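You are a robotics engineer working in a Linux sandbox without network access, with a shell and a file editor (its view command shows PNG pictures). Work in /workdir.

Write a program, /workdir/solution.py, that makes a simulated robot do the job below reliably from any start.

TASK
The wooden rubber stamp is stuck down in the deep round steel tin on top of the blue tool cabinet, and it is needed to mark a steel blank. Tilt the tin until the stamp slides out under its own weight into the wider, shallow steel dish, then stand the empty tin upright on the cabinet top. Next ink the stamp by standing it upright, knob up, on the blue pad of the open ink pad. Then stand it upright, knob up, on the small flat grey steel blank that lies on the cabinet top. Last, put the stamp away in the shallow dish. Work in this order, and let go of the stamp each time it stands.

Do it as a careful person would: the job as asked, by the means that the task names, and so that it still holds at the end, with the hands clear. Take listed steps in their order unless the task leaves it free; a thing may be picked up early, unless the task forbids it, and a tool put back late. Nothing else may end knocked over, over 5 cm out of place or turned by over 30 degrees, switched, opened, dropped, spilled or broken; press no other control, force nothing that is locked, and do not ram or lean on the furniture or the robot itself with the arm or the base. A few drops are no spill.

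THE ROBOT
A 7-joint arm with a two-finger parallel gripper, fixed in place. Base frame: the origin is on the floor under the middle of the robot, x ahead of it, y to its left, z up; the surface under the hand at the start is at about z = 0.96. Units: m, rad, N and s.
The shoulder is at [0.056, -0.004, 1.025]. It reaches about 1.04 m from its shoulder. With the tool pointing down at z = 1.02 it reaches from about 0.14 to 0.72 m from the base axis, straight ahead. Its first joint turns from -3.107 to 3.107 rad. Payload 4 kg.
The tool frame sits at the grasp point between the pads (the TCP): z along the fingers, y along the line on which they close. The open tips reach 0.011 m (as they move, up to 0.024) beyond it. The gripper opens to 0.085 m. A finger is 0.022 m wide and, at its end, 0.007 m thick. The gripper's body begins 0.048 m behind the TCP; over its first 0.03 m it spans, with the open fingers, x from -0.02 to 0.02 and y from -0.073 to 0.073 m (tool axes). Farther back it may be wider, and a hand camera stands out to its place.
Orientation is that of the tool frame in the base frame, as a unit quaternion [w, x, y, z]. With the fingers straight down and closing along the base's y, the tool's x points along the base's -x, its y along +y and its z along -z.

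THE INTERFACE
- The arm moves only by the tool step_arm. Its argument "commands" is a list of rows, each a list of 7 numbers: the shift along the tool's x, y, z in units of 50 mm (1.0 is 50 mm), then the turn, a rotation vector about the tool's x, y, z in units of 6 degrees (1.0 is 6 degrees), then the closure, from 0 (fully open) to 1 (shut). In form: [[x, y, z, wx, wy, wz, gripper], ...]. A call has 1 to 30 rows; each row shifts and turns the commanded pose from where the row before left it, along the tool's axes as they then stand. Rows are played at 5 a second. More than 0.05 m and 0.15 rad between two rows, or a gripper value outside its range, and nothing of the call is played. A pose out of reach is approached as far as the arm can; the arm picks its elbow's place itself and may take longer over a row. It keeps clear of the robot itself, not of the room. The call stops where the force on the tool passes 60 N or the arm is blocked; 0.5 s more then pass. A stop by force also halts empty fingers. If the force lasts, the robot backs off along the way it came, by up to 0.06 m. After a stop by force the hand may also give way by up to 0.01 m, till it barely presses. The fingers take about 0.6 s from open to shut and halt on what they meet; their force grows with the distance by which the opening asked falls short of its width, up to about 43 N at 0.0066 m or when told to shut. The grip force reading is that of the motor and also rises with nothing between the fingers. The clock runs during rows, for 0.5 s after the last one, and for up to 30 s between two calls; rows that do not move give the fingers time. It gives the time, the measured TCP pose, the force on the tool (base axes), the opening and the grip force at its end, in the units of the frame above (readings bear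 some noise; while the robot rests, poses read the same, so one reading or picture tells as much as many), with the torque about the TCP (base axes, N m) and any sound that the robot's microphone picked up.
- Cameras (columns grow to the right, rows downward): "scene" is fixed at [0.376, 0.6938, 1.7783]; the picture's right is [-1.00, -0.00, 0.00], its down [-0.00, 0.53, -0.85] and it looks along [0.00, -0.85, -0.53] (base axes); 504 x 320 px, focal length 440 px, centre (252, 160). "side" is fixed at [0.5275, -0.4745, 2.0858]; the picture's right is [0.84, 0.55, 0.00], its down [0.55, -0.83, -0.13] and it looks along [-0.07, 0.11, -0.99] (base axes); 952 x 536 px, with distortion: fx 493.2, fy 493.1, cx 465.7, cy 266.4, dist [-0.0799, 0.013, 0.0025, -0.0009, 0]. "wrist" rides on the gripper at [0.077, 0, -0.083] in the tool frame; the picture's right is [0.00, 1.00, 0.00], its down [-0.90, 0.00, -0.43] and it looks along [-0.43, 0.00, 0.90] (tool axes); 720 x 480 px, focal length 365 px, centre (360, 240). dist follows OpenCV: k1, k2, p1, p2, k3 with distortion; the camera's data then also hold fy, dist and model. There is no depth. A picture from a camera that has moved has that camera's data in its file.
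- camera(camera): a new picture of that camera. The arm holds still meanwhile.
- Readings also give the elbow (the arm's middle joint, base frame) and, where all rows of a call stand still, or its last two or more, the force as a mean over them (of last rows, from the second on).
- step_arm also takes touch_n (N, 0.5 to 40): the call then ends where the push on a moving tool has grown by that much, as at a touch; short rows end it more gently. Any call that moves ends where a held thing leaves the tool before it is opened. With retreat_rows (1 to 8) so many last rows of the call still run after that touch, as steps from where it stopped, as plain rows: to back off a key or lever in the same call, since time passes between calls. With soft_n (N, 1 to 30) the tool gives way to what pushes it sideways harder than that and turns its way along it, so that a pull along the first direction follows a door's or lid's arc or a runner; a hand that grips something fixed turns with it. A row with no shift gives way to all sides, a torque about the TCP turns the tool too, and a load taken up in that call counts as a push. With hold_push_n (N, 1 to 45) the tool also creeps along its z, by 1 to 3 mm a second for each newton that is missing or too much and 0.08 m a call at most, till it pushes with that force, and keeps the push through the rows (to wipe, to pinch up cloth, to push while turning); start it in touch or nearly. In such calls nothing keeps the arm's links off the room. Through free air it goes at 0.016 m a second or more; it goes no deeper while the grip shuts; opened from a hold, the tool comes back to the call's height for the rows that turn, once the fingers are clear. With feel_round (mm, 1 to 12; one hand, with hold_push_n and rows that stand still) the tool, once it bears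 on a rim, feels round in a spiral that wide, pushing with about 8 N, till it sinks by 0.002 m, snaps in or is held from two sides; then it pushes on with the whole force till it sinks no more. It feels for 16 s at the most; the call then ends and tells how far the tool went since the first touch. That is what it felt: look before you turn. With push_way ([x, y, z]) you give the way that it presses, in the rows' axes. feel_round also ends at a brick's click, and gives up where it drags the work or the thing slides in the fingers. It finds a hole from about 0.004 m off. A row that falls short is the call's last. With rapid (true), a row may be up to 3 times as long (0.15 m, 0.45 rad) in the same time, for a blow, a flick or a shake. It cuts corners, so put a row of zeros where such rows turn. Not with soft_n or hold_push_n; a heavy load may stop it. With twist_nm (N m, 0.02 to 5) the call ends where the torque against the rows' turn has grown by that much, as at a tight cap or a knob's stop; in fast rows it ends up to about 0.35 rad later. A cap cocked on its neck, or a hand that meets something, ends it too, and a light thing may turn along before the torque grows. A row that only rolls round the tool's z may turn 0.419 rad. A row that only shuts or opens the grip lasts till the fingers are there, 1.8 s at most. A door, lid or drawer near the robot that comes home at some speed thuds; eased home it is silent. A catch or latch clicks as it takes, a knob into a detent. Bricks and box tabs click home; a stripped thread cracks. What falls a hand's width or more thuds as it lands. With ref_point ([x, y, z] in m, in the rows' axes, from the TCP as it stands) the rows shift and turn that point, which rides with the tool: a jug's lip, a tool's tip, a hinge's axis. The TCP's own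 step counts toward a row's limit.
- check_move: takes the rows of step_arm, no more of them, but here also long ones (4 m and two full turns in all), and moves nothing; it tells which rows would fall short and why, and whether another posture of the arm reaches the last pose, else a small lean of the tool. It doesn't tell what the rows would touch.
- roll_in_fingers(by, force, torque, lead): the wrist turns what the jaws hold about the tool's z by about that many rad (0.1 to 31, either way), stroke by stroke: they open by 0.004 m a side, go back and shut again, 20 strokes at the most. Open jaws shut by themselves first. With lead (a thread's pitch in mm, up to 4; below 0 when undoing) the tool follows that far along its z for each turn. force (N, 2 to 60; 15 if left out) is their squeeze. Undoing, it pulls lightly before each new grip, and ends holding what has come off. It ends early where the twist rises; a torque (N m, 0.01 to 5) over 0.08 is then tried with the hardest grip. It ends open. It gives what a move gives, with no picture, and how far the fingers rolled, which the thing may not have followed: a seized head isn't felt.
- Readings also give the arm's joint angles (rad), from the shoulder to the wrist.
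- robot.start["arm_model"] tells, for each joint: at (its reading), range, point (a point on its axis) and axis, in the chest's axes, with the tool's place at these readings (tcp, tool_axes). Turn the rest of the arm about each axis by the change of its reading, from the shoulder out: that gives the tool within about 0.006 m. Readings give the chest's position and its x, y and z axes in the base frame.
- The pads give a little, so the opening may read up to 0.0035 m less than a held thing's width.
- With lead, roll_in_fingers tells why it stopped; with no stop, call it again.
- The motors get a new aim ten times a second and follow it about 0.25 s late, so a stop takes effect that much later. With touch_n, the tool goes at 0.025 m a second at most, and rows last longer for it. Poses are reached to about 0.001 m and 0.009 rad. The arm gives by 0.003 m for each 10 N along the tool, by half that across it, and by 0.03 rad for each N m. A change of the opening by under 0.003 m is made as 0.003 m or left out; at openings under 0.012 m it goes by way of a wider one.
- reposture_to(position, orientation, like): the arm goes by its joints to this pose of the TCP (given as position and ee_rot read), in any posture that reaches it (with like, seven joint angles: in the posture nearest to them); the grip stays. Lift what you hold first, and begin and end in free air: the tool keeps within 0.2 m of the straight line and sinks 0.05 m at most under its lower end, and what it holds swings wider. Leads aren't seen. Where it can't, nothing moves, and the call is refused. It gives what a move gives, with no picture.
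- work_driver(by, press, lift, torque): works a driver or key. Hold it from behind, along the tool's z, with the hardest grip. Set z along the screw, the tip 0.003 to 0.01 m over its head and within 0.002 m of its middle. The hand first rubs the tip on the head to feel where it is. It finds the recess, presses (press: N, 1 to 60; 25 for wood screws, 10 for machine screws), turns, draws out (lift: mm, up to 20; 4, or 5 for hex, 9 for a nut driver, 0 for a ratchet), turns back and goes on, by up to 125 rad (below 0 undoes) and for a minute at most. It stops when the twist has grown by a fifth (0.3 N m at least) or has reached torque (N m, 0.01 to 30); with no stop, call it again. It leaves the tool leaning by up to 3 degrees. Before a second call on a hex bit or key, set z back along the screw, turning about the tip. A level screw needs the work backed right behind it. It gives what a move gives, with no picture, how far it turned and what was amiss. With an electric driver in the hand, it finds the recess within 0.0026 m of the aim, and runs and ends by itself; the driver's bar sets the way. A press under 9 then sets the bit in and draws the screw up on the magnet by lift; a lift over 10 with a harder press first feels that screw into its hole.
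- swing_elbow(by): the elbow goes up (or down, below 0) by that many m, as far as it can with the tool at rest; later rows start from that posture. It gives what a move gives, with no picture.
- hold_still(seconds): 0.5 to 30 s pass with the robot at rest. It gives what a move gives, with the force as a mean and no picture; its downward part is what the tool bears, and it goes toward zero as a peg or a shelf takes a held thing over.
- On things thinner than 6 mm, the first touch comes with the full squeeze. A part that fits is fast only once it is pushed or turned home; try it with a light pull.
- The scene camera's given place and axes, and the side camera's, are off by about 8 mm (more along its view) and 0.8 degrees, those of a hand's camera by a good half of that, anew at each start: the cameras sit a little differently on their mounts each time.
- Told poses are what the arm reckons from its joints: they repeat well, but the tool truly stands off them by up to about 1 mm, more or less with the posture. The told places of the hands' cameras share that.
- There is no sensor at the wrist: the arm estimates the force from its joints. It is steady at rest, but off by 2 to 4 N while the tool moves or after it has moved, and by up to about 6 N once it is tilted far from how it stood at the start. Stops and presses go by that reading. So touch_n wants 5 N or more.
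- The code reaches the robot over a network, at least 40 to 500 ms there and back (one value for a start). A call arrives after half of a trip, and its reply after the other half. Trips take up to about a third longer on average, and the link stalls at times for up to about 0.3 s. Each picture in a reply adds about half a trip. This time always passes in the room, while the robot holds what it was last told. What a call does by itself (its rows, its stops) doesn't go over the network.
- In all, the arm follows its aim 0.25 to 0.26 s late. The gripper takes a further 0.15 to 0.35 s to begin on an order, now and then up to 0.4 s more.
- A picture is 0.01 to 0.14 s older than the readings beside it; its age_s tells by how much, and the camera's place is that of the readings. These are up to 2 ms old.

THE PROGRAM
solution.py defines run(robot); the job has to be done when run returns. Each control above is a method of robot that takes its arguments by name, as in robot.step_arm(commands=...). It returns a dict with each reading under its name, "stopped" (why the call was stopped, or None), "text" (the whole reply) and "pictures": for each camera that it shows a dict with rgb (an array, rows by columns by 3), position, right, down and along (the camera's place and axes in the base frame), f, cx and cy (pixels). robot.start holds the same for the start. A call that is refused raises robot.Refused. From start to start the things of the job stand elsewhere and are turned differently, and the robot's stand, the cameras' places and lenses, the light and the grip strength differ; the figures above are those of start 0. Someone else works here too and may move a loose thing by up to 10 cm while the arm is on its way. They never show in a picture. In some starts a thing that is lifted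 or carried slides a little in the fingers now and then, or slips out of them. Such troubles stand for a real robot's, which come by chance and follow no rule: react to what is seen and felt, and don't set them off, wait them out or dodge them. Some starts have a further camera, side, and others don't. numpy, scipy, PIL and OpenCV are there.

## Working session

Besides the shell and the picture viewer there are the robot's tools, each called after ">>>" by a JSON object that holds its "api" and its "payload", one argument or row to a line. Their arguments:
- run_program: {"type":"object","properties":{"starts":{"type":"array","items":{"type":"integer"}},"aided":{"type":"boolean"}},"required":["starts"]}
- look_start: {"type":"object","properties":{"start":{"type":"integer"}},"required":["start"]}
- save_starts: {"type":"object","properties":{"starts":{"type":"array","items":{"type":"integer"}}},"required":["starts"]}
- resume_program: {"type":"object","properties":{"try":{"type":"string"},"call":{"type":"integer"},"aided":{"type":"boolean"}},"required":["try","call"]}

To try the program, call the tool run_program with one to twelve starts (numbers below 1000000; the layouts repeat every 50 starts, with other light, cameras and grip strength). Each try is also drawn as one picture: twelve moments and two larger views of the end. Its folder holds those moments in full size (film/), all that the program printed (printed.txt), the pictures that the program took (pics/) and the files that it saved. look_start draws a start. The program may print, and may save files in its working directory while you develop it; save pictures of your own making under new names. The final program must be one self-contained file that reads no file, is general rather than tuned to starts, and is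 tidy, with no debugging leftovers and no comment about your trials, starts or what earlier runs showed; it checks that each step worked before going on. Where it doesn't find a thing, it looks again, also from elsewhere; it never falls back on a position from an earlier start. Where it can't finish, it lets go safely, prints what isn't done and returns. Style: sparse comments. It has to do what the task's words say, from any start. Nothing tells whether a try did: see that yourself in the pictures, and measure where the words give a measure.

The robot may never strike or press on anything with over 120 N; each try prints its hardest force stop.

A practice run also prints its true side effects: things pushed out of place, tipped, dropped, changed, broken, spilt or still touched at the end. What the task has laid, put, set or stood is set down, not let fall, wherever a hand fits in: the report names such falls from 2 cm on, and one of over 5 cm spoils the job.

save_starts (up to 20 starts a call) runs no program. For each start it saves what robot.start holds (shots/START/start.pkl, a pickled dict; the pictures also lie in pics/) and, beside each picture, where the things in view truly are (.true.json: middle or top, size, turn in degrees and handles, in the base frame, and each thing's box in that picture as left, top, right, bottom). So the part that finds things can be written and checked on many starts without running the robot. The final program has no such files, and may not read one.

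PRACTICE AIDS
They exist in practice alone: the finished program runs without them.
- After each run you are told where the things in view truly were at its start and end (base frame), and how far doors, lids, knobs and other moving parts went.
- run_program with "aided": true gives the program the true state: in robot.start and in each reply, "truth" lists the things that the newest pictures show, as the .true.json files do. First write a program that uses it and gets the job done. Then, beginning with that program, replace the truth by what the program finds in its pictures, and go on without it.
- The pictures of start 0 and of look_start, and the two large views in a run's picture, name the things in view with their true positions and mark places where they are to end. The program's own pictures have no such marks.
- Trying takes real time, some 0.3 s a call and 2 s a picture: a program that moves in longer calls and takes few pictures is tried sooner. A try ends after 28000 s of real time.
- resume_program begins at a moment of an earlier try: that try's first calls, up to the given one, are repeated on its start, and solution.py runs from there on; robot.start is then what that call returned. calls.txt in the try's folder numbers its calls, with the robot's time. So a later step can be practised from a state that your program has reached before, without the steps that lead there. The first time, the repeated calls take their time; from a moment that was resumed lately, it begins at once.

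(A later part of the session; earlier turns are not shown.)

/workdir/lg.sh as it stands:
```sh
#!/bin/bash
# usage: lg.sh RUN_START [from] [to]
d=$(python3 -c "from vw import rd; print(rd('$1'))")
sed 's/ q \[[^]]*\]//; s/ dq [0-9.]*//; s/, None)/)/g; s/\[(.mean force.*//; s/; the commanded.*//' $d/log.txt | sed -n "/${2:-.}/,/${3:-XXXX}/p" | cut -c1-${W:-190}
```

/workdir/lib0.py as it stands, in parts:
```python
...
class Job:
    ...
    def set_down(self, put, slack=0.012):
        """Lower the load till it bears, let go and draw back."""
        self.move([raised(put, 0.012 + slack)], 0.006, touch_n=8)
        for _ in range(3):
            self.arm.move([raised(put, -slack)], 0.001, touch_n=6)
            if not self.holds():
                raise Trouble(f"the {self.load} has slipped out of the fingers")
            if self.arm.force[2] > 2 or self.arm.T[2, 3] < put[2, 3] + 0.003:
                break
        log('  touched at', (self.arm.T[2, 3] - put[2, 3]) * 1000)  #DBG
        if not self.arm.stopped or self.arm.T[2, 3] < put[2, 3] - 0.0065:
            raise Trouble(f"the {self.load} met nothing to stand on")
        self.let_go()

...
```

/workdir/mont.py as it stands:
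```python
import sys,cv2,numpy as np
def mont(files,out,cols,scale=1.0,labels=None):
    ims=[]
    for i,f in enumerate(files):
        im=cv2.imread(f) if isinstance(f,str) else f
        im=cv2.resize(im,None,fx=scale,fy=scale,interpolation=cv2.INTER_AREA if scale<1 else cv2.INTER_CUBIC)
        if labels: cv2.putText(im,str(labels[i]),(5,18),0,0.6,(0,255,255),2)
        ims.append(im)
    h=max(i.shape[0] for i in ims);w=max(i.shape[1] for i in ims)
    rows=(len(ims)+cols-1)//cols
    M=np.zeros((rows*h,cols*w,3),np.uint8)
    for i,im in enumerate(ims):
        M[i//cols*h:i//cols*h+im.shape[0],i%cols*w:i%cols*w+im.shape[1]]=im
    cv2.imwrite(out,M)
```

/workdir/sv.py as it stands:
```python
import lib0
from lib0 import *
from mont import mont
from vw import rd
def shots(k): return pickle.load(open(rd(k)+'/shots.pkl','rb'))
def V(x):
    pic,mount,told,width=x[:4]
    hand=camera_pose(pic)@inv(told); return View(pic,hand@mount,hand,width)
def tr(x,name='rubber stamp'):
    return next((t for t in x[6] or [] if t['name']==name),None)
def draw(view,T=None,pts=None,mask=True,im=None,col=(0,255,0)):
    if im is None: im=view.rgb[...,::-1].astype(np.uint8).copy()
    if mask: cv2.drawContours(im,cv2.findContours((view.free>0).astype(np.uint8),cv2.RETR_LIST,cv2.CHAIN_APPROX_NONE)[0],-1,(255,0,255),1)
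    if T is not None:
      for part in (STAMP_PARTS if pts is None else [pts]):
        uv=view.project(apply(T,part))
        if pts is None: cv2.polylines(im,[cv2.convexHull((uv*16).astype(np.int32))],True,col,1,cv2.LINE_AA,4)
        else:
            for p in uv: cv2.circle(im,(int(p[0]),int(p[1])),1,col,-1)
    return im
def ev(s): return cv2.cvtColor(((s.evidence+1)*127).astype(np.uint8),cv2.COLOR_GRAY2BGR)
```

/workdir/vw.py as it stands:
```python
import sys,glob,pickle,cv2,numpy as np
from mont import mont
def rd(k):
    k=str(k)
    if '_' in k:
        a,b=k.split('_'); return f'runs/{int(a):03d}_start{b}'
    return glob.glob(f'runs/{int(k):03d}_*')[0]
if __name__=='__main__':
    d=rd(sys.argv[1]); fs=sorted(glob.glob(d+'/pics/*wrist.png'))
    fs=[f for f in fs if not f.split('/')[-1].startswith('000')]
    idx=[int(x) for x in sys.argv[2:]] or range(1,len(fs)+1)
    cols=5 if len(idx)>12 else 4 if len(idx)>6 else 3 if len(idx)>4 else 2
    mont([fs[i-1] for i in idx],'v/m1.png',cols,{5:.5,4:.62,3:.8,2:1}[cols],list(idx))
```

>>> {"api": "run_program", "payload": {
  "starts": [0,1,3,4,5,6,7,8],
  "aided": true
}}

```text
start 0: the program ran to its end; ended at 278 s after 104 calls; force stops 0; side effects: none; picture: runs/012_start0/film.png
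truly, at the start (base frame, m): scrap tin middle [0.55, -0.268, 0.997], turned -90.0 degrees; steel parts dish middle [0.509, -0.46, 0.981], turned -95.0 degrees; tool cabinet top top [0.476, -0.42, 0.96], turned -90.0 degrees; rubber stamp middle [0.55, -0.268, 1.003], turned -90.0 degrees; ink pad middle [0.348, -0.536, 0.968], turned 1.0 degrees; short steel blank middle [0.38, -0.257, 0.964], turned -77.0 degrees; top tool cabinet drawer middle [0.377, -0.42, 0.872], slid to 0.0 (shut 0.0, open 0.375)
truly, at the end (base frame, m): scrap tin middle [0.558, -0.255, 0.997], turned -96.0 degrees; steel parts dish middle [0.509, -0.46, 0.981], turned -95.0 degrees; tool cabinet top top [0.476, -0.42, 0.96], turned -90.0 degrees; rubber stamp middle [0.51, -0.461, 1.013], turned -89.0 degrees; ink pad middle [0.348, -0.537, 0.968], turned 1.0 degrees; short steel blank middle [0.38, -0.257, 0.964], turned -77.0 degrees; masking tape middle [0.61, -0.618, 0.972], turned -90.0 degrees; top tool cabinet drawer middle [0.377, -0.42, 0.872], slid to 0.0 (shut 0.0, open 0.375); second tool cabinet drawer middle [0.377, -0.42, 0.779], slid to 0.0 (shut 0.0, open 0.375); third tool cabinet drawer middle [0.377, -0.42, 0.685], slid to 0.0 (shut 0.0, open 0.375)
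truly, parts that move: top tool cabinet drawer slides from 0 (shut) to 375 (open) mm: 0 at the start, 0 to 0 on the way, 0 at the end; second tool cabinet drawer slides from 0 (shut) to 375 (open) mm: 0 at the start, 0 to 0 on the way, 0 at the end; third tool cabinet drawer slides from 0 (shut) to 375 (open) mm: 0 at the start, 0 to 0 on the way, 0 at the end
Done.

start 1: the program ran to its end; ended at 333 s after 130 calls; force stops 0; side effects: none; picture: runs/012_start1/film.png
truly, at the start (base frame, m): scrap tin middle [0.6, -0.1, 0.997], turned -90.0 degrees; steel parts dish middle [0.59, -0.25, 0.981], turned -90.0 degrees; tool cabinet top top [0.526, -0.32, 0.96], turned -90.0 degrees; rubber stamp middle [0.6, -0.1, 1.003], turned -90.0 degrees; ink pad middle [0.436, -0.559, 0.968], turned 119.0 degrees; short steel blank middle [0.422, -0.195, 0.964], turned -136.0 degrees; top tool cabinet drawer middle [0.427, -0.32, 0.872], slid to 0.0 (shut 0.0, open 0.375)
truly, at the end (base frame, m): scrap tin middle [0.601, -0.079, 0.997], turned -95.0 degrees; steel parts dish middle [0.589, -0.249, 0.981], turned -89.0 degrees; tool cabinet top top [0.526, -0.32, 0.96], turned -90.0 degrees; rubber stamp middle [0.587, -0.249, 1.013], turned 30.0 degrees; ink pad middle [0.436, -0.559, 0.968], turned 120.0 degrees; short steel blank middle [0.422, -0.195, 0.964], turned -136.0 degrees; masking tape middle [0.66, -0.45, 0.972], turned -90.0 degrees; top tool cabinet drawer middle [0.427, -0.32, 0.872], slid to 0.0 (shut 0.0, open 0.375); second tool cabinet drawer middle [0.427, -0.32, 0.779], slid to 0.0 (shut 0.0, open 0.375)
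truly, parts that move: top tool cabinet drawer slides from 0 (shut) to 375 (open) mm: 0 at the start, 0 to 0 on the way, 0 at the end; second tool cabinet drawer slides from 0 (shut) to 375 (open) mm: 0 at the start, 0 to 0 on the way, 0 at the end; third tool cabinet drawer slides from 0 (shut) to 375 (open) mm: 0 at the start, 0 to 0 on the way, 0 at the end
the stamp has slipped out of the fingers
the stamp has slipped out of the fingers
Done.

start 3: the program ran to its end; ended at 328 s after 124 calls; force stops 0; side effects: none; picture: runs/012_start3/film.png
truly, at the start (base frame, m): scrap tin middle [0.6, -0.215, 0.997], turned -90.0 degrees; steel parts dish middle [0.59, -0.365, 0.981], turned -90.0 degrees; tool cabinet top top [0.526, -0.37, 0.96], turned -90.0 degrees; rubber stamp middle [0.6, -0.215, 1.003], turned -90.0 degrees; ink pad middle [0.497, -0.572, 0.968], turned 139.0 degrees; short steel blank middle [0.36, -0.131, 0.964], turned -28.0 degrees; top tool cabinet drawer middle [0.427, -0.37, 0.872], slid to 0.0 (shut 0.0, open 0.375)
truly, at the end (base frame, m): scrap tin middle [0.629, -0.147, 0.997], turned -92.0 degrees; steel parts dish middle [0.59, -0.363, 0.981], turned -93.0 degrees; tool cabinet top top [0.526, -0.37, 0.96], turned -90.0 degrees; rubber stamp middle [0.591, -0.363, 1.013], turned 137.0 degrees; ink pad middle [0.497, -0.572, 0.968], turned 139.0 degrees; short steel blank middle [0.36, -0.131, 0.964], turned -28.0 degrees; masking tape middle [0.66, -0.565, 0.972], turned -90.0 degrees; top tool cabinet drawer middle [0.427, -0.37, 0.872], slid to 0.0 (shut 0.0, open 0.375)
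truly, parts that move: top tool cabinet drawer slides from 0 (shut) to 375 (open) mm: 0 at the start, 0 to 0 on the way, 0 at the end
Done.

start 4: the program ran to its end; ended at 371 s after 150 calls; force stops 0; side effects: none; picture: runs/012_start4/film.png
truly, at the start (base frame, m): scrap tin middle [0.55, -0.116, 0.997], turned -90.0 degrees; steel parts dish middle [0.505, -0.299, 0.981], turned -89.0 degrees; tool cabinet top top [0.476, -0.37, 0.96], turned -90.0 degrees; rubber stamp middle [0.55, -0.116, 1.003], turned -90.0 degrees; ink pad middle [0.34, -0.404, 0.968], turned 87.0 degrees; short steel blank middle [0.314, -0.098, 0.964], turned 124.0 degrees
truly, at the end (base frame, m): scrap tin middle [0.554, -0.126, 0.997], turned -82.0 degrees; steel parts dish middle [0.505, -0.299, 0.981], turned -89.0 degrees; tool cabinet top top [0.476, -0.37, 0.96], turned -90.0 degrees; rubber stamp middle [0.508, -0.299, 1.013], turned 167.0 degrees; ink pad middle [0.34, -0.404, 0.968], turned 87.0 degrees; short steel blank middle [0.314, -0.098, 0.964], turned 124.0 degrees; masking tape middle [0.61, -0.466, 0.972], turned -90.0 degrees; top tool cabinet drawer middle [0.377, -0.37, 0.872], slid to 0.0 (shut 0.0, open 0.375); second tool cabinet drawer middle [0.377, -0.37, 0.779], slid to 0.0 (shut 0.0, open 0.375)
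truly, parts that move: top tool cabinet drawer slides from 0 (shut) to 375 (open) mm: 0 at the start, 0 to 0 on the way, 0 at the end; second tool cabinet drawer slides from 0 (shut) to 375 (open) mm: 0 at the start, 0 to 0 on the way, 0 at the end; third tool cabinet drawer slides from 0 (shut) to 375 (open) mm: 0 at the start, 0 to 0 on the way, 0 at the end; fourth tool cabinet drawer slides from 0 (shut) to 375 (open) mm: 0 at the start, 0 to 0 on the way, 0 at the end
the stamp met nothing to stand on
the stamp met nothing to stand on
the stamp met nothing to stand on
the stamp met nothing to stand on
Done.

start 5: the program ran to its end; ended at 245 s after 105 calls; force stops 0; side effects: none; picture: runs/012_start5/film.png
truly, at the start (base frame, m): scrap tin middle [0.6, -0.247, 0.997], turned -90.0 degrees; steel parts dish middle [0.566, -0.437, 0.981], turned 93.0 degrees; tool cabinet top top [0.526, -0.42, 0.96], turned -90.0 degrees; rubber stamp middle [0.6, -0.247, 1.003], turned -90.0 degrees; ink pad middle [0.387, -0.383, 0.968], turned 7.0 degrees; short steel blank middle [0.422, -0.233, 0.964], turned -110.0 degrees
truly, at the end (base frame, m): scrap tin middle [0.61, -0.225, 0.997], turned -43.0 degrees; steel parts dish middle [0.566, -0.437, 0.981], turned 93.0 degrees; tool cabinet top top [0.526, -0.42, 0.96], turned -90.0 degrees; rubber stamp middle [0.564, -0.429, 1.013], turned -101.0 degrees; ink pad middle [0.387, -0.383, 0.968], turned 7.0 degrees; short steel blank middle [0.422, -0.233, 0.964], turned -110.0 degrees; masking tape middle [0.66, -0.597, 0.972], turned -90.0 degrees; top tool cabinet drawer middle [0.427, -0.42, 0.872], slid to 0.0 (shut 0.0, open 0.375); second tool cabinet drawer middle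 [0.427, -0.42, 0.779], slid to 0.0 (shut 0.0, open 0.375)
truly, parts that move: top tool cabinet drawer slides from 0 (shut) to 375 (open) mm: 0 at the start, 0 to 0 on the way, 0 at the end; second tool cabinet drawer slides from 0 (shut) to 375 (open) mm: 0 at the start, 0 to 0 on the way, 0 at the end; third tool cabinet drawer slides from 0 (shut) to 375 (open) mm: 0 at the start, 0 to 0 on the way, 0 at the end; fourth tool cabinet drawer slides from 0 (shut) to 375 (open) mm: 0 at the start, 0 to 0 on the way, 0 at the end
Done.

start 6: the program ran to its end; ended at 441 s after 164 calls; force stops 0; side effects: none; picture: runs/012_start6/film.png
truly, at the start (base frame, m): scrap tin middle [0.6, 0.15, 0.997], turned -90.0 degrees; steel parts dish middle [0.625, -0.022, 0.981], turned -73.0 degrees; tool cabinet top top [0.526, -0.02, 0.96], turned -90.0 degrees; rubber stamp middle [0.6, 0.15, 1.003], turned -90.0 degrees; ink pad middle [0.436, -0.248, 0.968], turned 92.0 degrees; short steel blank middle [0.359, -0.014, 0.964], turned 142.0 degrees; top tool cabinet drawer middle [0.427, -0.02, 0.872], slid to 0.0 (shut 0.0, open 0.375); masking tape middle [0.66, -0.2, 0.972], turned -90.0 degrees
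truly, at the end (base frame, m): scrap tin middle [0.597, 0.192, 0.997], turned -81.0 degrees; steel parts dish middle [0.625, -0.022, 0.981], turned -73.0 degrees; tool cabinet top top [0.526, -0.02, 0.96], turned -90.0 degrees; rubber stamp middle [0.625, -0.021, 1.013], turned -74.0 degrees; ink pad middle [0.436, -0.248, 0.968], turned 92.0 degrees; short steel blank middle [0.359, -0.014, 0.964], turned 142.0 degrees; masking tape middle [0.66, -0.2, 0.972], turned -90.0 degrees; top tool cabinet drawer middle [0.427, -0.02, 0.872], slid to 0.0 (shut 0.0, open 0.375); second tool cabinet drawer middle [0.427, -0.02, 0.779], slid to 0.0 (shut 0.0, open 0.375)
truly, parts that move: top tool cabinet drawer slides from 0 (shut) to 375 (open) mm: 0 at the start, 0 to 0 on the way, 0 at the end; second tool cabinet drawer slides from 0 (shut) to 375 (open) mm: 0 at the start, 0 to 0 on the way, 0 at the end; third tool cabinet drawer slides from 0 (shut) to 375 (open) mm: 0 at the start, 0 to 0 on the way, 0 at the end
the stamp is no longer where it was
the stamp has slipped out of the fingers
Done.

start 7: the program ran to its end; ended at 229 s after 103 calls; force stops 0; side effects: none; picture: runs/012_start7/film.png
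truly, at the start (base frame, m): scrap tin middle [0.55, -0.157, 0.997], turned -90.0 degrees; steel parts dish middle [0.508, -0.317, 0.981], turned -17.0 degrees; tool cabinet top top [0.476, -0.42, 0.96], turned -90.0 degrees; rubber stamp middle [0.55, -0.157, 1.003], turned -90.0 degrees; ink pad middle [0.417, -0.56, 0.968], turned -148.0 degrees; short steel blank middle [0.352, -0.33, 0.964], turned -76.0 degrees
truly, at the end (base frame, m): scrap tin middle [0.557, -0.173, 0.997], turned -80.0 degrees; steel parts dish middle [0.508, -0.317, 0.981], turned -17.0 degrees; tool cabinet top top [0.476, -0.42, 0.96], turned -90.0 degrees; rubber stamp middle [0.508, -0.317, 1.013], turned -75.0 degrees; ink pad middle [0.417, -0.56, 0.968], turned -148.0 degrees; short steel blank middle [0.352, -0.33, 0.964], turned -76.0 degrees; masking tape middle [0.61, -0.507, 0.972], turned -90.0 degrees; top tool cabinet drawer middle [0.377, -0.42, 0.872], slid to 0.0 (shut 0.0, open 0.375)
truly, parts that move: top tool cabinet drawer slides from 0 (shut) to 375 (open) mm: 0 at the start, 0 to 0 on the way, 0 at the end
Done.

start 8: the program ran to its end; ended at 303 s after 122 calls; force stops 0; side effects: none; picture: runs/012_start8/film.png
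truly, at the start (base frame, m): scrap tin middle [0.55, -0.189, 0.997], turned -90.0 degrees; steel parts dish middle [0.6, -0.384, 0.981], turned -169.0 degrees; tool cabinet top top [0.476, -0.37, 0.96], turned -90.0 degrees; rubber stamp middle [0.55, -0.189, 1.003], turned -90.0 degrees; ink pad middle [0.396, -0.515, 0.968], turned 9.0 degrees; short steel blank middle [0.373, -0.34, 0.964], turned 28.0 degrees; top tool cabinet drawer middle [0.377, -0.37, 0.872], slid to 0.0 (shut 0.0, open 0.375)
truly, at the end (base frame, m): scrap tin middle [0.551, -0.165, 0.997], turned -72.0 degrees; steel parts dish middle [0.6, -0.384, 0.981], turned -169.0 degrees; tool cabinet top top [0.476, -0.37, 0.96], turned -90.0 degrees; rubber stamp middle [0.599, -0.383, 1.013], turned -165.0 degrees; ink pad middle [0.396, -0.515, 0.968], turned 9.0 degrees; short steel blank middle [0.373, -0.34, 0.964], turned 28.0 degrees; masking tape middle [0.61, -0.539, 0.972], turned -90.0 degrees; top tool cabinet drawer middle [0.377, -0.37, 0.872], slid to 0.0 (shut 0.0, open 0.375); second tool cabinet drawer middle [0.377, -0.37, 0.779], slid to 0.0 (shut 0.0, open 0.375)
truly, parts that move: top tool cabinet drawer slides from 0 (shut) to 375 (open) mm: 0 at the start, 0 to 0 on the way, 0 at the end; second tool cabinet drawer slides from 0 (shut) to 375 (open) mm: 0 at the start, 0 to 0 on the way, 0 at the end; third tool cabinet drawer slides from 0 (shut) to 375 (open) mm: 0 at the start, 0 to 0 on the way, 0 at the end; fourth tool cabinet drawer slides from 0 (shut) to 375 (open) mm: 0 at the start, 0 to 0 on the way, 0 at the end
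Done.
```

```bash
cd /workdir; for n in 0 1 3 4 5 6 7 8; do echo "== $n"; ./lg.sh 12_$n | grep -E 'STEP|touched|margin|!!|MOVED|reposture' | sed 's/STEP \([a-z]*\) .* /\1@/; s/touched at/t/; s/margin/m/' | tr -s ' \n' ' '; echo; done
```

```text
== 0
find@0.0 pour@12.9 stand@78.0 t 2.078 ink@103.2 t 1.824 m pad [18.401, 8.95] 1.426 stand@171.1 t 0.086 m blank [19.794, 8.632] 0.721 put@227.6 t 0.73 !! Done. 
== 1
find@0.0 pour@12.8 stand@83.7 t -0.258 ink@110.9 !! the stamp has slipped out of the fingers t 1.083 m pad [18.754, 16.12] 0.608 stand@206.0 !! the stamp has slipped out of the fingers t 1.395 m blank [19.579, 10.785] 0.914 put@287.8 t 1.621 !! Done. 
== 3
find@0.0 pour@11.5 stand@76.1 t 1.79 ink@102.0 t 0.427 m pad [-29.31, -195.736] 88.976 t 1.679 m pad [17.702, 2.812] 0.304 stand@222.5 t -0.467 m blank [19.123, 10.242] 1.611 put@278.5 t -0.187 !! Done. 
== 4
find@0.0 pour@73.8 stand@130.7 t 0.871 ink@151.8 t 1.389 m pad [18.64, 13.563] 0.52 stand@201.3 t -1.23 m blank [20.44, 9.57] 0.228 put@244.8 t -11.896 !! the stamp met nothing to stand on t -8.224 !! the stamp met nothing to stand on t -7.532 !! the stamp met nothing to stand on t -7.694 !! the stamp met nothing to stand on t -5.247 !! Done. 
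== 5
find@0.0 pour@10.0 stand@71.4 t 5.447 ink@96.2 t 0.422 m pad [16.381, 9.223] 0.747 stand@153.3 t -0.312 m blank [20.748, 8.991] 0.471 put@198.7 t 15.501 !! Done. 
== 6
find@0.0 pour@16.0 stand@78.6 t 3.738 ink@101.7 t 1.442 m pad [-122.688, -206.009] 11.793 MOVED pad !! the stamp is no longer where it was t 5.782 m pad [20.346, 15.475] 0.672 stand@281.7 !! the stamp has slipped out of the fingers t 1.548 m blank [20.475, 10.05] 1.045 put@391.4 t 1.136 !! Done. 
== 7
find@0.0 pour@10.3 stand@68.8 t 4.77 ink@89.1 t 2.045 m pad [20.576, 15.729] 0.871 stand@146.1 t -1.644 m blank [19.977, 8.772] 0.86 put@189.8 t 0.899 !! Done. 
== 8
find@0.0 pour@11.7 stand@74.2 t -0.242 ink@98.4 t -0.557 m pad [-187.036, -77.126] 87.665 t 1.193 m pad [20.252, 16.427] 0.904 stand@214.9 t -0.667 m blank [19.586, 10.689] 0.679 put@260.4 t 0.591 !! Done. 
```

```bash
cd /workdir; ./lg.sh 12_1 'STEP ink' 'STEP put' | grep -vE 'choose plan_look|find' | sed "s/('p tin[^)]*)//" | head -75
```

```text
STEP ink the stamp 110.9
  move 23 t 118.2 at [0.466, -0.509, 1.102] miss 2.3 0.007 F [-1.0, -0.4, 0.3] w 0.085
picture 14  ('stamp', [0.599, -0.243, 0.99], -87.0, 89, [[0.621, -0.242, 0.99]])
  move 17 t 127.1 at [0.573, -0.219, 1.088] miss 0.9 0.009 F [0.5, 0.0, 2.2] w 0.085
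picture 15  ('stamp', [0.599, -0.243, 0.99], -87.0, 89, [[0.621, -0.242, 0.99]])
  stamp fit [0.598, -0.241, 0.99] [0.62, -0.24, 0.989] tilt 91 yaw 94 xz -0.009 q 0.939 [1293, 2889, 2005]
  stamp fit [0.598, -0.241, 0.99] [0.62, -0.24, 0.989] tilt 91 yaw 94 xz -0.022 q 0.943 [2949, 2775, 2809, 2498, 2493, 2086]
  choose plan_pick 10 tried 1 comfort 0.322 cost 4.019
  move 11 t 132.4 at [0.621, -0.237, 1.056] miss 0.9 0.007 F [0.0, -0.6, 0.3] w 0.085
  grip 0.043 0.044 0.1 [0.0, -0.7, 0.5] 
picture 16  ('stamp', [0.599, -0.243, 0.99], -87.0, 89, [[0.621, -0.242, 0.99]])
  stamp fit [0.598, -0.242, 0.989] [0.62, -0.24, 0.989] tilt 89 yaw 93 xz -0.017 q 0.924 [6799, 6421, 6441, 6339, 6441, 6167]
  move 1 t 137.6 at [0.622, -0.237, 1.043] miss 1.1 0.004 F [-0.8, -0.3, 1.2] w 0.044
  move 7 t 140.1 at [0.622, -0.237, 1.006] miss 1.0 0.006 F [0.7, -1.0, 0.7] w 0.044
  grip 0.0 0.032 27.5 [0.6, -1.1, 1.0] 
  move 4 t 144.0 at [0.622, -0.237, 1.036] miss 1.4 0.0 F [-0.4, -0.7, -0.1] w 0.032
picture 17  ('stamp', [0.599, -0.243, 1.018], -88.0, 89, [[0.621, -0.243, 1.019]])
  stamp fit [0.599, -0.242, 1.018] [0.621, -0.241, 1.018] tilt 90 yaw 94 xz -0.021 q 0.912 [3454, 3185, 3164, 1899, 2741, 2956, 2955, 2557, 2709, 2688]
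  choose plan_set_down 2 tried 1 comfort 0.339 cost 0.494
  move 26 t 150.1 at [0.514, -0.427, 1.058] miss 131.9 0.59 F [-1.1, -0.5, 0.0] w 0.0 stopped in row 17: the held thing left the tool
!! the stamp has slipped out of the fingers
  move 4 t 151.8 at [0.515, -0.427, 1.099] miss 0.8 0.003 F [-1.7, -0.1, 0.5] w 0.0
  grip 0.085 0.085 0.0 [-2.1, 0.4, -0.3] 
  move 9 t 156.9 at [0.404, -0.522, 1.089] miss 1.4 0.006 F [-0.8, -1.4, -0.7] w 0.085
picture 18  ('stamp', [0.515, -0.43, 0.999], -101.0, 0, [[0.515, -0.43, 1.021]])
  move 7 t 163.8 at [0.471, -0.432, 1.089] miss 0.7 0.009 F [-2.1, -2.1, 0.3] w 0.085
picture 19  ('stamp', [0.515, -0.43, 0.999], -101.0, 0, [[0.515, -0.43, 1.021]])
  stamp fit [0.515, -0.43, 1.002] [0.515, -0.43, 1.024] tilt 1 yaw 79 xz -0.004 q 0.969 [3983, 1846, 2583]
  choose plan_pick 693 tried 1 comfort 0.478 cost 0.464
  move 14 t 170.6 at [0.515, -0.427, 1.086] miss 0.8 0.006 F [0.3, 0.1, 0.1] w 0.085
  grip 0.043 0.044 0.1 [-1.3, -0.9, 1.0] 
picture 20  ('stamp', [0.515, -0.43, 0.999], -101.0, 0, [[0.515, -0.43, 1.021]])
  stamp fit [0.516, -0.43, 0.999] [0.516, -0.43, 1.021] tilt 1 yaw 80 xz 0.015 q 0.716 [5821, 4959, 5044, 3315, 3515, 2065]
  move 1 t 175.5 at [0.516, -0.428, 1.068] miss 0.6 0.005 F [-0.8, 0.9, 1.1] w 0.044
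  move 6 t 177.8 at [0.516, -0.427, 1.033] miss 0.4 0.004 F [-1.6, 1.3, 1.4] w 0.044
  grip 0.0 0.031 28.0 [-1.1, 0.6, 0.3] 
  move 4 t 181.9 at [0.517, -0.427, 1.062] miss 1.1 0.0 F [-1.4, 1.3, -0.8] w 0.031
picture 21  ('stamp', [0.516, -0.43, 1.029], -101.0, 0, [[0.516, -0.43, 1.05]])
  stamp fit [0.517, -0.43, 1.028] [0.517, -0.43, 1.05] tilt 1 yaw 80 xz 0.009 q 0.915 [3006, 2723, 2731, 2252, 2262, 2498, 2575, 2126, 2211, 1858]
  choose plan_set_down 5 tried 1 comfort 0.496 cost 0.107
  move 11 t 186.8 at [0.464, -0.538, 1.081] miss 0.4 0.005 F [0.2, 0.2, -0.1] w 0.031
picture 22  ('stamp', [0.465, -0.54, 1.047], -61.0, 1, [[0.465, -0.54, 1.069]])
  stamp fit [0.465, -0.539, 1.047] [0.465, -0.539, 1.069] tilt 1 yaw 120 xz -0.001 q 0.946 [3082, 2805, 2801, 2332, 2323, 2565, 2535, 2218, 2163, 1853]
  move 2 t 191.0 at [0.464, -0.537, 1.07] miss 0.8 0.005 F [-0.8, 0.0, 0.5] w 0.031
  move 19 t 195.8 at [0.464, -0.537, 1.05] miss 1.3 0.003 F [0.0, 0.0, -0.6] w 0.031
  move 18 t 198.6 at [0.464, -0.538, 1.047] miss 13.1 0.004 F [0.7, 0.2, 2.4] w 0.031 stopped in row 9: the force on the tool changed by as much as was asked
  touched at 1.083
  grip 0.049 0.05 0.0 [-0.4, 0.1, 1.6] 
  move 5 t 202.2 at [0.464, -0.538, 1.096] miss 0.5 0.0 F [-0.2, 0.8, 0.9] w 0.05
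  grip 0.085 0.085 0.1 [-0.2, 1.0, 0.9] 
  move 6 t 206.0 at [0.444, -0.517, 1.109] miss 0.7 0.005 F [-0.9, -0.9, 0.4] w 0.085
picture 23  ('stamp', [0.465, -0.54, 1.013], -61.0, 0, [[0.465, -0.54, 1.035]])
  stamp fit [0.465, -0.539, 1.011] [0.465, -0.539, 1.033] tilt 1 yaw 119 xz -0.009 q 0.942 [3298, 1705, 1863]
  margin pad [18.754, 16.12] 0.608
STEP stand the stamp on the blank 206.0
  move 18 t 215.1 at [0.392, -0.186, 1.098] miss 0.5 0.004 F [-0.9, 0.0, 1.4] w 0.085
picture 24  ('stamp', [0.465, -0.54, 1.013], -61.0, 0, [[0.465, -0.54, 1.035]])
  choose plan_pick 700 tried 1 comfort 0.271 cost 0.435
  move 21 t 222.5 at [0.464, -0.536, 1.095] miss 1.0 0.006 F [-0.3, -0.4, 1.2] w 0.085
  grip 0.043 0.043 0.1 [-0.3, -0.5, 0.6] 
picture 25  ('stamp', [0.465, -0.54, 1.013], -61.0, 0, [[0.465, -0.54, 1.035]])
  stamp fit [0.465, -0.539, 1.011] [0.465, -0.539, 1.033] tilt 0 yaw 119 xz -0.004 q 0.946 [6206, 5302, 5308, 3503, 3472, 2130]
  move 1 t 227.3 at [0.463, -0.536, 1.08] miss 0.7 0.009 F [0.0, 0.0, 0.9] w 0.043
  move 6 t 229.8 at [0.464, -0.536, 1.044] miss 0.7 0.005 F [-1.9, 0.0, 0.6] w 0.043
  grip 0.0 0.031 28.2 [-2.0, -0.1, 0.6] 
  move 4 t 233.2 at [0.463, -0.536, 1.074] miss 0.6 0.003 F [-1.0, -0.1, 0.1] w 0.031
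picture 26  ('stamp', [0.464, -0.54, 1.043], -61.0, 0, [[0.465, -0.539, 1.065]])
  stamp fit [0.465, -0.538, 1.041] [0.464, -0.538, 1.063] tilt 1 yaw 118 xz -0.011 q 0.953 [3138, 2859, 2865, 2390, 2387, 2646, 2595, 2307, 2247, 1917]
  choose plan_set_down 6 tried 1 comfort 0.589 cost 0.197
  move 22 t 240.4 at [0.419, -0.196, 1.075] miss 1.1 0.007 F [-0.4, -1.3, 0.8] w 0.0 stopped in row 22: the held thing left the tool
!! the stamp has slipped out of the fingers
  move 4 t 242.2 at [0.419, -0.196, 1.102] miss 0.6 0.0 F [1.0, -0.4, 1.6] w 0.0
  grip 0.085 0.085 0.1 [1.2, -0.6, 1.3] 
  move 5 t 246.1 at [0.395, -0.209, 1.098] miss 0.6 0.005 F [-0.2, -0.2, 0.5] w 0.085
picture 27  ('stamp', [0.434, -0.196, 1.007], 41.0, 0, [[0.434, -0.196, 1.029]])
```

```bash
cd /workdir; ./lg.sh 12_4 'STEP put' 'met nothing' | grep -vE 'choose plan_look' | sed "s/('p tin[^)]*)//" | tail -22; ./lg.sh 12_4 | tail -22 | sed "s/('p tin[^)]*)//"; echo; ./lg.sh 12_5 'STEP put' | grep -vE 'choose plan_look' | sed "s/('p tin[^)]*)//" | tail -26
```

```text
  find dish [0.504, -0.299] 0.0 0.983
  choose plan_pick 1466 tried 1 comfort 0.333 cost 0.285
  move 17 t 256.6 at [0.313, -0.097, 1.09] miss 1.0 0.003 F [1.2, 1.3, 1.6] w 0.085
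  grip 0.043 0.043 0.0 [1.0, 1.8, 0.6] 
picture 31  ('stamp', [0.313, -0.096, 1.007], -55.0, 0, [[0.313, -0.096, 1.029]])
  stamp fit [0.313, -0.098, 1.006] [0.313, -0.098, 1.028] tilt 0 yaw 124 xz 0.007 q 0.775 [5677, 4905, 4722, 3188, 2866, 1636]
  move 1 t 260.3 at [0.314, -0.098, 1.075] miss 1.0 0.003 F [1.5, -0.8, 1.3] w 0.043
  move 6 t 262.2 at [0.312, -0.097, 1.04] miss 0.8 0.006 F [-1.1, -0.4, 0.9] w 0.043
  grip 0.0 0.031 34.7 [-1.4, -0.6, 1.7] 
  move 4 t 264.7 at [0.312, -0.097, 1.07] miss 0.2 0.0 F [0.9, -0.4, -0.3] w 0.031
picture 32  ('stamp', [0.312, -0.096, 1.037], -55.0, 1, [[0.312, -0.097, 1.059]])
  stamp fit [0.313, -0.098, 1.036] [0.313, -0.098, 1.058] tilt 1 yaw 124 xz 0.009 q 0.731 [2815, 2539, 2537, 2070, 2065, 2189, 2212, 1672, 1579, 1152]
  choose plan_set_down 23 tried 1 comfort 0.353 cost 0.101
  move 16 t 269.5 at [0.505, -0.297, 1.083] miss 0.9 0.006 F [0.3, 1.1, -0.2] w 0.031
picture 33  ('stamp', [0.505, -0.296, 1.042], -80.0, 1, [[0.505, -0.296, 1.064]])
  stamp fit [0.506, -0.296, 1.044] [0.505, -0.295, 1.066] tilt 3 yaw 102 xz -0.053 q 0.921 [3045, 2790, 2733, 2344, 2228, 2588, 2327, 1989, 1712, 1487]
  find dish [0.504, -0.299] 0.0 0.985
  move 2 t 271.3 at [0.505, -0.303, 1.075] miss 0.7 0.004 F [0.7, 0.0, -0.1] w 0.03
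  move 18 t 275.4 at [0.505, -0.302, 1.058] miss 1.0 0.004 F [0.6, 0.8, -0.1] w 0.03
  move 18 t 279.6 at [0.505, -0.302, 1.04] miss 0.7 0.007 F [1.3, -0.7, 2.1] w 0.03
  touched at -11.896
!! the stamp met nothing to stand on
  move 10 t 353.4 at [0.51, -0.3, 1.07] miss 1.7 0.006 F [0.5, 0.8, -0.7] w 0.03
picture 45  ('stamp', [0.511, -0.301, 1.055], 168.0, 5, [[0.513, -0.302, 1.076]])
  stamp fit [0.508, -0.3, 1.049] [0.509, -0.3, 1.071] tilt 3 yaw -14 xz -0.06 q 0.943 [3449, 3222, 3153, 2799, 2674, 2874, 2968, 2214, 2397, 1912]
  find dish [0.505, -0.299] 0.0 0.991
  move 3 t 355.6 at [0.505, -0.298, 1.058] miss 0.8 0.002 F [0.7, -1.0, -0.5] w 0.03
  move 18 t 359.7 at [0.506, -0.298, 1.04] miss 0.8 0.002 F [1.8, 0.2, 0.2] w 0.03
  move 18 t 363.6 at [0.506, -0.297, 1.029] miss 6.8 0.008 F [1.5, 0.1, 1.1] w 0.03 stopped in row 16: the force on the tool changed by as much as was asked
  touched at -5.247
  grip 0.049 0.049 0.1 [1.5, 0.1, 0.7] 
  move 5 t 366.4 at [0.507, -0.298, 1.079] miss 0.9 0.0 F [2.4, 0.6, -0.3] w 0.049
  move 4 t 367.8 at [0.506, -0.298, 1.094] miss 0.3 0.0 F [2.5, -0.3, -0.9] w 0.049
  grip 0.085 0.085 0.3 [1.2, -0.1, -1.6] 
  choose plan_look 399 tried 1 comfort 0.634 cost 0.102
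  move 6 t 371.0 at [0.482, -0.291, 1.12] miss 1.0 0.009 F [1.7, 1.8, -0.8] w 0.085
picture 46  ('stamp', [0.508, -0.299, 1.013], 167.0, 0, [[0.508, -0.299, 1.035]])
  find pad [0.377, -0.404] 86.0 0.822
  find dish [0.503, -0.298] 0.0 0.977
  find tin [0.553, -0.129] 0.0 0.674
  find blank [0.315, -0.096] 121.0 0.607
  stamp fit [0.507, -0.299, 1.012] [0.507, -0.3, 1.034] tilt 1 yaw 166 xz -0.01 q 0.951 [3448, 1781, 2183]
  find dish [0.503, -0.298] 0.0 0.977
!! Done.

  move 6 t 216.7 at [0.42, -0.229, 1.04] miss 0.6 0.004 F [-1.6, 0.4, -0.3] w 0.044
  grip 0.0 0.031 36.5 [-1.1, -0.4, 0.0] 
  move 4 t 220.3 at [0.419, -0.229, 1.07] miss 0.8 0.003 F [-0.3, -1.4, -0.4] w 0.031
picture 27  ('stamp', [0.419, -0.232, 1.037], -110.0, 0, [[0.419, -0.232, 1.059]])
  stamp fit [0.418, -0.236, 1.035] [0.418, -0.236, 1.057] tilt 2 yaw 70 xz -0.027 q 0.577 [2431, 2178, 2145, 1752, 1663, 1777, 1595, 1190, 893, 717]
  choose plan_set_down 8 tried 1 comfort 0.294 cost 0.18
  move 18 t 225.6 at [0.566, -0.432, 1.084] miss 0.8 0.007 F [-1.2, -0.3, 0.0] w 0.031
picture 28  ('stamp', [0.566, -0.435, 1.051], -105.0, 1, [[0.566, -0.435, 1.073]])
  stamp fit [0.566, -0.437, 1.049] [0.565, -0.438, 1.071] tilt 1 yaw 75 xz 0.012 q 0.926 [4082, 3796, 3827, 3287, 3377, 3249, 3125, 2570, 2279, 2036]
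  find dish [0.566, -0.438] 0.0 0.99
  move 2 t 227.9 at [0.565, -0.433, 1.072] miss 0.7 0.002 F [-0.8, 0.2, -0.9] w 0.031
  move 19 t 231.6 at [0.565, -0.432, 1.064] miss 10.0 0.002 F [-1.2, -0.1, -0.1] w 0.028 stopped in row 16: the force on the tool changed by as much as was asked
  move 28 t 233.7 at [0.565, -0.432, 1.064] miss 27.5 0.003 F [-0.9, -0.4, -0.4] w 0.028 stopped in row 7: the force on the tool changed by as much as was asked
  move 28 t 235.6 at [0.565, -0.432, 1.064] miss 27.5 0.003 F [-1.3, -0.8, -0.4] w 0.028 stopped in row 7: the force on the tool changed by as much as was asked
  touched at 15.501
  grip 0.049 0.049 0.0 [-2.3, -0.7, -0.3] 
  move 5 t 238.7 at [0.565, -0.432, 1.113] miss 0.8 0.0 F [-0.6, -1.3, -0.3] w 0.049
  grip 0.085 0.085 0.1 [-0.8, -0.7, -0.1] 
  move 20 t 244.8 at [0.539, -0.445, 1.124] miss 1.1 0.008 F [-1.1, -0.5, -2.0] w 0.085
picture 29  ('stamp', [0.564, -0.429, 1.013], -101.0, 0, [[0.564, -0.429, 1.035]])
  find tape [0.659, -0.599] 0.0 0.963
  find dish [0.566, -0.438] 0.0 0.973
  find tin [0.611, -0.23] 0.0 0.928
  stamp fit [0.564, -0.43, 1.013] [0.564, -0.43, 1.035] tilt 1 yaw 79 xz -0.01 q 0.967 [3657, 1894, 2322]
  find dish [0.566, -0.438] 0.0 0.973
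!! Done.
```

```bash
cd /workdir; ./lg.sh 12_4 'picture 33' | grep -E 'picture|stamp fit|touched' | sed "s/('p tin[^)]*)//" | cut -c1-130; python3 - <<'E'
from sv import *
import glob
A=shots('12_4'); B=shots('12_5')
ims=[]
for S,i in ((A,32),(A,33),(A,35),(A,36),(A,45),(B,26),(B,27),(B,28)):
    x=S[i-1]; v=V(x); nxt=S[i] if i<len(S) else x
    im=draw(v,v.hand@nxt[5] if x[4] and nxt[4] else None)
    ims.append(im[80:,160:560])
cv2.imwrite('v/m1.png',np.vstack([np.hstack(ims[:4]),np.hstack(ims[4:])]))
E
```

```text
picture 33  ('stamp', [0.505, -0.296, 1.042], -80.0, 1, [[0.505, -0.296, 1.064]])
  stamp fit [0.506, -0.296, 1.044] [0.505, -0.295, 1.066] tilt 3 yaw 102 xz -0.053 q 0.921 [3045, 2790, 2733, 2344, 2228, 2588, 23
  touched at -11.896
picture 34  ('stamp', [0.4, -0.29, 1.109], -96.0, 14, [[0.395, -0.29, 1.13]])
picture 35  ('stamp', [0.401, -0.29, 1.109], -96.0, 14, [[0.395, -0.29, 1.13]])
  stamp fit [0.4, -0.295, 1.092] [0.397, -0.296, 1.114] tilt 10 yaw 84 xz 0.026 q 0.873 [2518, 2172, 2248, 1852, 1795, 2485, 1943,
picture 36  ('stamp', [0.511, -0.301, 1.063], -165.0, 4, [[0.511, -0.3, 1.085]])
  stamp fit [0.505, -0.302, 1.052] [0.503, -0.301, 1.074] tilt 5 yaw 13 xz 0.077 q 0.976 [3777, 3445, 3564, 2931, 3169, 3284, 3141
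  touched at -8.224
picture 37  ('stamp', [0.381, -0.346, 1.175], 174.0, 26, [[0.375, -0.339, 1.194]])
picture 38  ('stamp', [0.382, -0.346, 1.175], 174.0, 25, [[0.375, -0.339, 1.194]])
  stamp fit [0.38, -0.347, 1.164] [0.371, -0.34, 1.183] tilt 30 yaw -7 xz 0.442 q 0.956 [3793, 3499, 3548, 3012, 3128, 3236, 3223,
picture 39  ('stamp', [0.51, -0.301, 1.055], 168.0, 7, [[0.513, -0.301, 1.077]])
  stamp fit [0.505, -0.298, 1.047] [0.506, -0.298, 1.069] tilt 3 yaw -14 xz -0.051 q 0.958 [3566, 3329, 3262, 2903, 2788, 2994, 30
  touched at -7.532
picture 40  ('stamp', [0.382, -0.343, 1.176], 174.0, 25, [[0.375, -0.336, 1.195]])
picture 41  ('stamp', [0.382, -0.343, 1.175], 174.0, 25, [[0.376, -0.336, 1.195]])
  stamp fit [0.38, -0.344, 1.166] [0.372, -0.337, 1.185] tilt 29 yaw -7 xz 0.429 q 0.954 [3707, 3411, 3464, 2930, 3038, 3137, 3165
picture 42  ('stamp', [0.509, -0.301, 1.055], 168.0, 6, [[0.511, -0.301, 1.077]])
  stamp fit [0.505, -0.299, 1.047] [0.506, -0.299, 1.069] tilt 3 yaw -14 xz -0.056 q 0.962 [3551, 3313, 3242, 2889, 2765, 2973, 30
  touched at -7.694
picture 43  ('stamp', [0.427, -0.342, 1.201], 159.0, 14, [[0.428, -0.337, 1.222]])
picture 44  ('stamp', [0.427, -0.342, 1.201], 159.0, 14, [[0.429, -0.337, 1.222]])
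  stamp fit [0.423, -0.341, 1.194] [0.423, -0.335, 1.215] tilt 16 yaw -23 xz 0.111 q 0.923 [3543, 3245, 3312, 2785, 2894, 3023, 30
picture 45  ('stamp', [0.511, -0.301, 1.055], 168.0, 5, [[0.513, -0.302, 1.076]])
  stamp fit [0.508, -0.3, 1.049] [0.509, -0.3, 1.071] tilt 3 yaw -14 xz -0.06 q 0.943 [3449, 3222, 3153, 2799, 2674, 2874, 2968, 2
  touched at -5.247
picture 46  ('stamp', [0.508, -0.299, 1.013], 167.0, 0, [[0.508, -0.299, 1.035]])
  stamp fit [0.507, -0.299, 1.012] [0.507, -0.3, 1.034] tilt 1 yaw 166 xz -0.01 q 0.951 [3448, 1781, 2183]
```

View /workdir/v/m1.png

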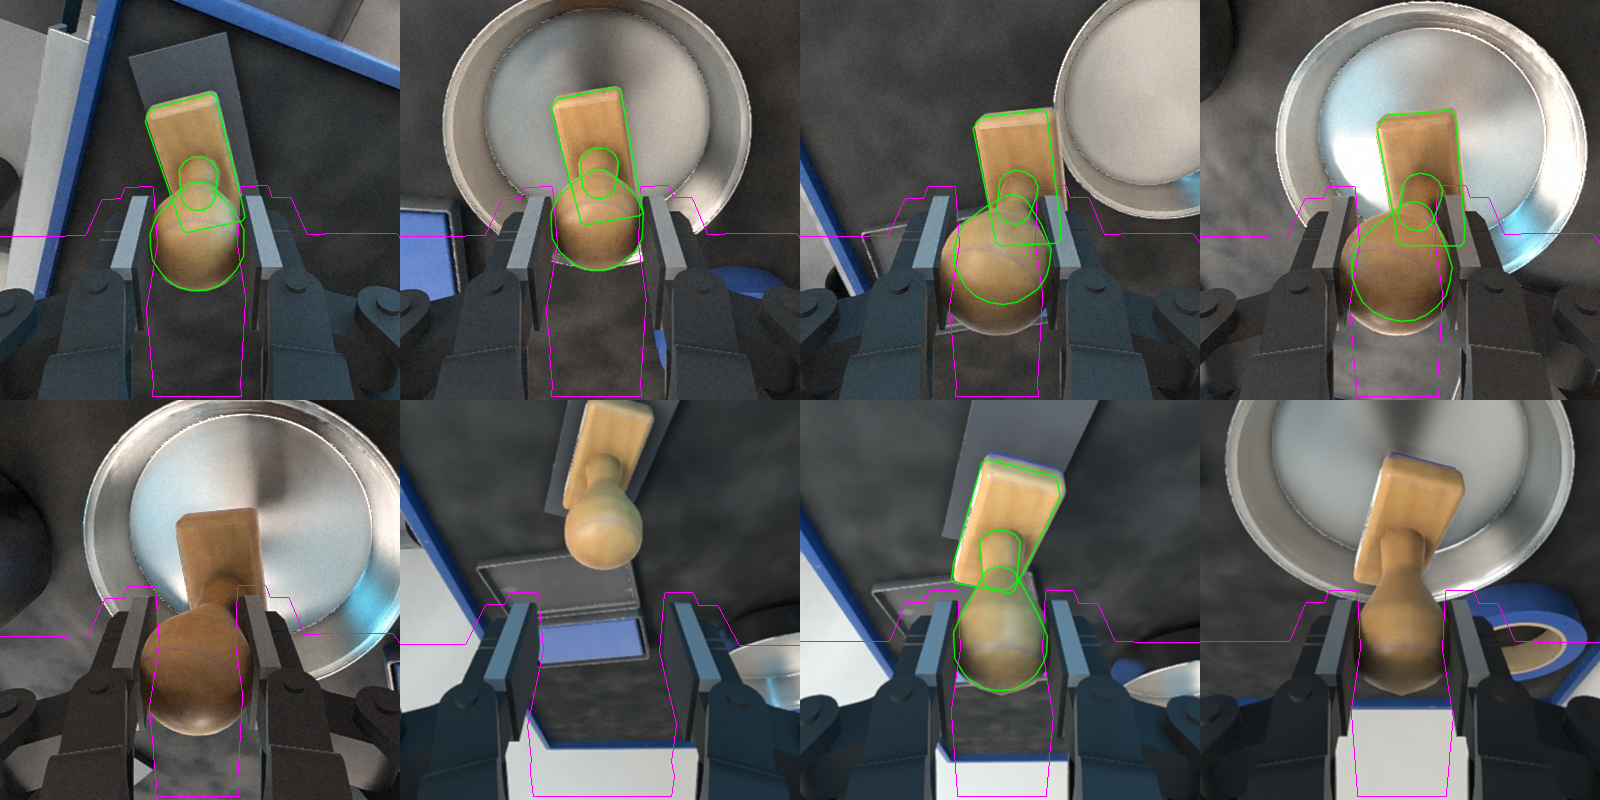

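```bash
cd /workdir; ./lg.sh 12_6 'STEP ink' 'STEP stand the st' | grep -vE 'choose plan_look|find (tape|tin|blank)|grip' | sed "s/('p tin[^)]*)//; s/ F \[.*\] w/ w/" | cut -c1-150 | head -70; python3 vw.py 12_6 15 17 18 19 20 21 22 23
```

```text
STEP ink the stamp 101.7
  move 21 t 108.1 at [0.477, -0.209, 1.101] miss 2.0 0.004 w 0.085
picture 14  ('stamp', [0.644, -0.025, 0.99], -106.0, 89, [[0.665, -0.031, 0.99]])
  find pad [0.474, -0.247] 91.0 0.977
  find pad [0.474, -0.247] 91.0 0.977
  move 13 t 115.8 at [0.619, 0.01, 1.087] miss 1.2 0.006 w 0.085
picture 15  ('stamp', [0.644, -0.025, 0.99], -106.0, 89, [[0.665, -0.031, 0.99]])
  find dish [0.626, -0.02] 0.0 0.98
  stamp fit [0.643, -0.023, 0.991] [0.664, -0.029, 0.99] tilt 91 yaw 74 xz 0.005 q 0.965 [1427, 2995, 2124]
  stamp fit [0.643, -0.023, 0.99] [0.664, -0.029, 0.99] tilt 90 yaw 74 xz 0.035 q 0.961 [3050, 2918, 2943, 2627, 2608, 2185]
  choose plan_pick 2 tried 3 comfort 0.0 cost 6.476
  choose plan_pick 20 tried 7 comfort 0.115 cost 4.63
  move 12 t 123.3 at [0.663, -0.032, 1.057] miss 1.2 0.003 w 0.085
picture 16  ('stamp', [0.644, -0.025, 0.99], -106.0, 89, [[0.665, -0.031, 0.99]])
  stamp fit [0.643, -0.022, 0.99] [0.664, -0.029, 0.99] tilt 90 yaw 74 xz 0.027 q 0.829 [6652, 6228, 6215, 5422, 5810, 5274]
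  move 1 t 127.9 at [0.664, -0.033, 1.043] miss 0.8 0.003 w 0.044
  move 6 t 130.1 at [0.663, -0.032, 1.007] miss 0.4 0.004 w 0.044
  move 4 t 133.7 at [0.663, -0.032, 1.037] miss 0.4 0.01 w 0.031
picture 17  ('stamp', [0.644, -0.022, 1.019], -104.0, 89, [[0.665, -0.027, 1.019]])
  stamp fit [0.643, -0.02, 1.019] [0.664, -0.026, 1.019] tilt 90 yaw 72 xz 0.034 q 0.908 [3458, 3170, 3189, 2213, 2728, 3009, 2981, 2670, 2565, 2674]
  choose plan_set_down 1 tried 2 comfort 0.0 cost 1.608
  choose plan_set_down 7 tried 4 comfort 0.168 cost 0.465
  move 26 t 142.5 at [0.611, -0.01, 1.071] miss 0.4 0.008 w 0.031
picture 18  ('stamp', [0.626, -0.021, 1.048], -136.0, 5, [[0.626, -0.02, 1.07]])
  stamp fit [0.627, -0.018, 1.048] [0.627, -0.018, 1.07] tilt 1 yaw 45 xz -0.014 q 0.974 [3835, 3552, 3553, 2609, 3106, 3348, 3399, 3131, 3001, 3000]
  move 2 t 145.4 at [0.611, -0.01, 1.059] miss 0.7 0.008 w 0.031
  move 18 t 149.9 at [0.611, -0.009, 1.041] miss 0.6 0.004 w 0.031
  move 18 t 152.9 at [0.611, -0.01, 1.036] miss 13.4 0.012 w 0.031 stopped in row 11: the force on the tool changed by as much as was asked
  touched at 1.442
  move 5 t 156.3 at [0.61, -0.009, 1.086] miss 1.0 0.003 w 0.049
  move 4 t 158.0 at [0.61, -0.01, 1.113] miss 0.9 0.002 w 0.049
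  move 13 t 162.9 at [0.614, 0.015, 1.108] miss 0.5 0.01 w 0.085
picture 19  ('stamp', [0.625, -0.021, 1.013], -137.0, 0, [[0.625, -0.021, 1.035]])
  find pad [0.49, -0.225] 0.0 0.448
  find dish [0.626, -0.02] 0.0 0.969
  stamp fit [0.621, -0.021, 1.014] [0.619, -0.025, 1.035] tilt 12 yaw -164 xz -0.145 q 0.701 [1631, 1226, 907]
  find pad [0.476, -0.225] -2.0 0.78
  margin pad [-122.688, -206.009] 11.793
  move 14 t 171.5 at [0.49, -0.191, 1.1] miss 1.5 0.008 w 0.085
picture 20  ('stamp', [0.625, -0.021, 1.013], -137.0, 0, [[0.625, -0.021, 1.035]])
  find pad [0.474, -0.246] 91.0 0.97
MOVED pad
  find pad [0.474, -0.247] 91.0 0.974
  choose plan_pick 1247 tried 9 comfort 0.095 cost 0.654
  move 14 t 181.9 at [0.619, -0.023, 1.096] miss 1.1 0.008 w 0.085
picture 21  ('stamp', [0.625, -0.021, 1.013], -137.0, 0, [[0.625, -0.021, 1.035]])
  stamp fit [0.626, -0.02, 1.015] [0.626, -0.021, 1.037] tilt 1 yaw -137 xz -0.022 q 0.95 [5731, 3948, 6562, 2367, 5530, 3585]
!! the stamp is no longer where it was
  move 4 t 186.6 at [0.619, -0.023, 1.101] miss 0.5 0.0 w 0.043
  move 14 t 192.4 at [0.49, -0.214, 1.099] miss 1.4 0.006 w 0.085
picture 22  ('stamp', [0.625, -0.021, 1.013], -137.0, 0, [[0.625, -0.021, 1.035]])
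  find pad [0.473, -0.247] 92.0 0.971
  find pad [0.473, -0.247] 92.0 0.971
  move 16 t 200.2 at [0.613, 0.015, 1.107] miss 1.1 0.002 w 0.085
picture 23  ('stamp', [0.625, -0.021, 1.013], -137.0, 0, [[0.625, -0.021, 1.035]])
  find pad [0.489, -0.225] 1.0 0.458
  find dish [0.626, -0.02] 0.0 0.951
  stamp fit [0.626, -0.02, 1.016] [0.626, -0.02, 1.038] tilt 0 yaw 43 xz 0.003 q 0.991 [3477, 1801, 1292]
  choose plan_pick 1225 tried 2 comfort 0.186 cost 0.468
  move 8 t 206.2 at [0.626, -0.017, 1.1] miss 1.2 0.004 w 0.085
picture 24  ('stamp', [0.625, -0.021, 1.013], -137.0, 0, [[0.625, -0.021, 1.035]])
  stamp fit [0.626, -0.02, 1.015] [0.626, -0.021, 1.037] tilt 1 yaw 44 xz -0.001 q 0.961 [6781, 5836, 5932, 3994, 4196, 2656]
  move 1 t 210.7 at [0.627, -0.017, 1.084] miss 0.3 0.008 w 0.044
  move 6 t 212.9 at [0.626, -0.018, 1.048] miss 1.2 0.004 w 0.044
  move 4 t 216.5 at [0.626, -0.018, 1.078] miss 0.8 0.0 w 0.031
picture 25  ('stamp', [0.626, -0.021, 1.038], -137.0, 1, [[0.626, -0.021, 1.06]])
  stamp fit [0.627, -0.021, 1.043] [0.627, -0.021, 1.065] tilt 1 yaw 43 xz 0.002 q 0.938 [3108, 2818, 2837, 2365, 2380, 2623, 2641, 2170, 2284, 1990]
  choose plan_set_down 9 tried 2 comfort 0.189 cost 0.423
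  move 28 t 224.5 at [0.47, -0.245, 1.082] miss 0.7 0.007 w 0.031
picture 26  ('stamp', [0.471, -0.247, 1.042], -89.0, 1, [[0.471, -0.247, 1.064]])
```

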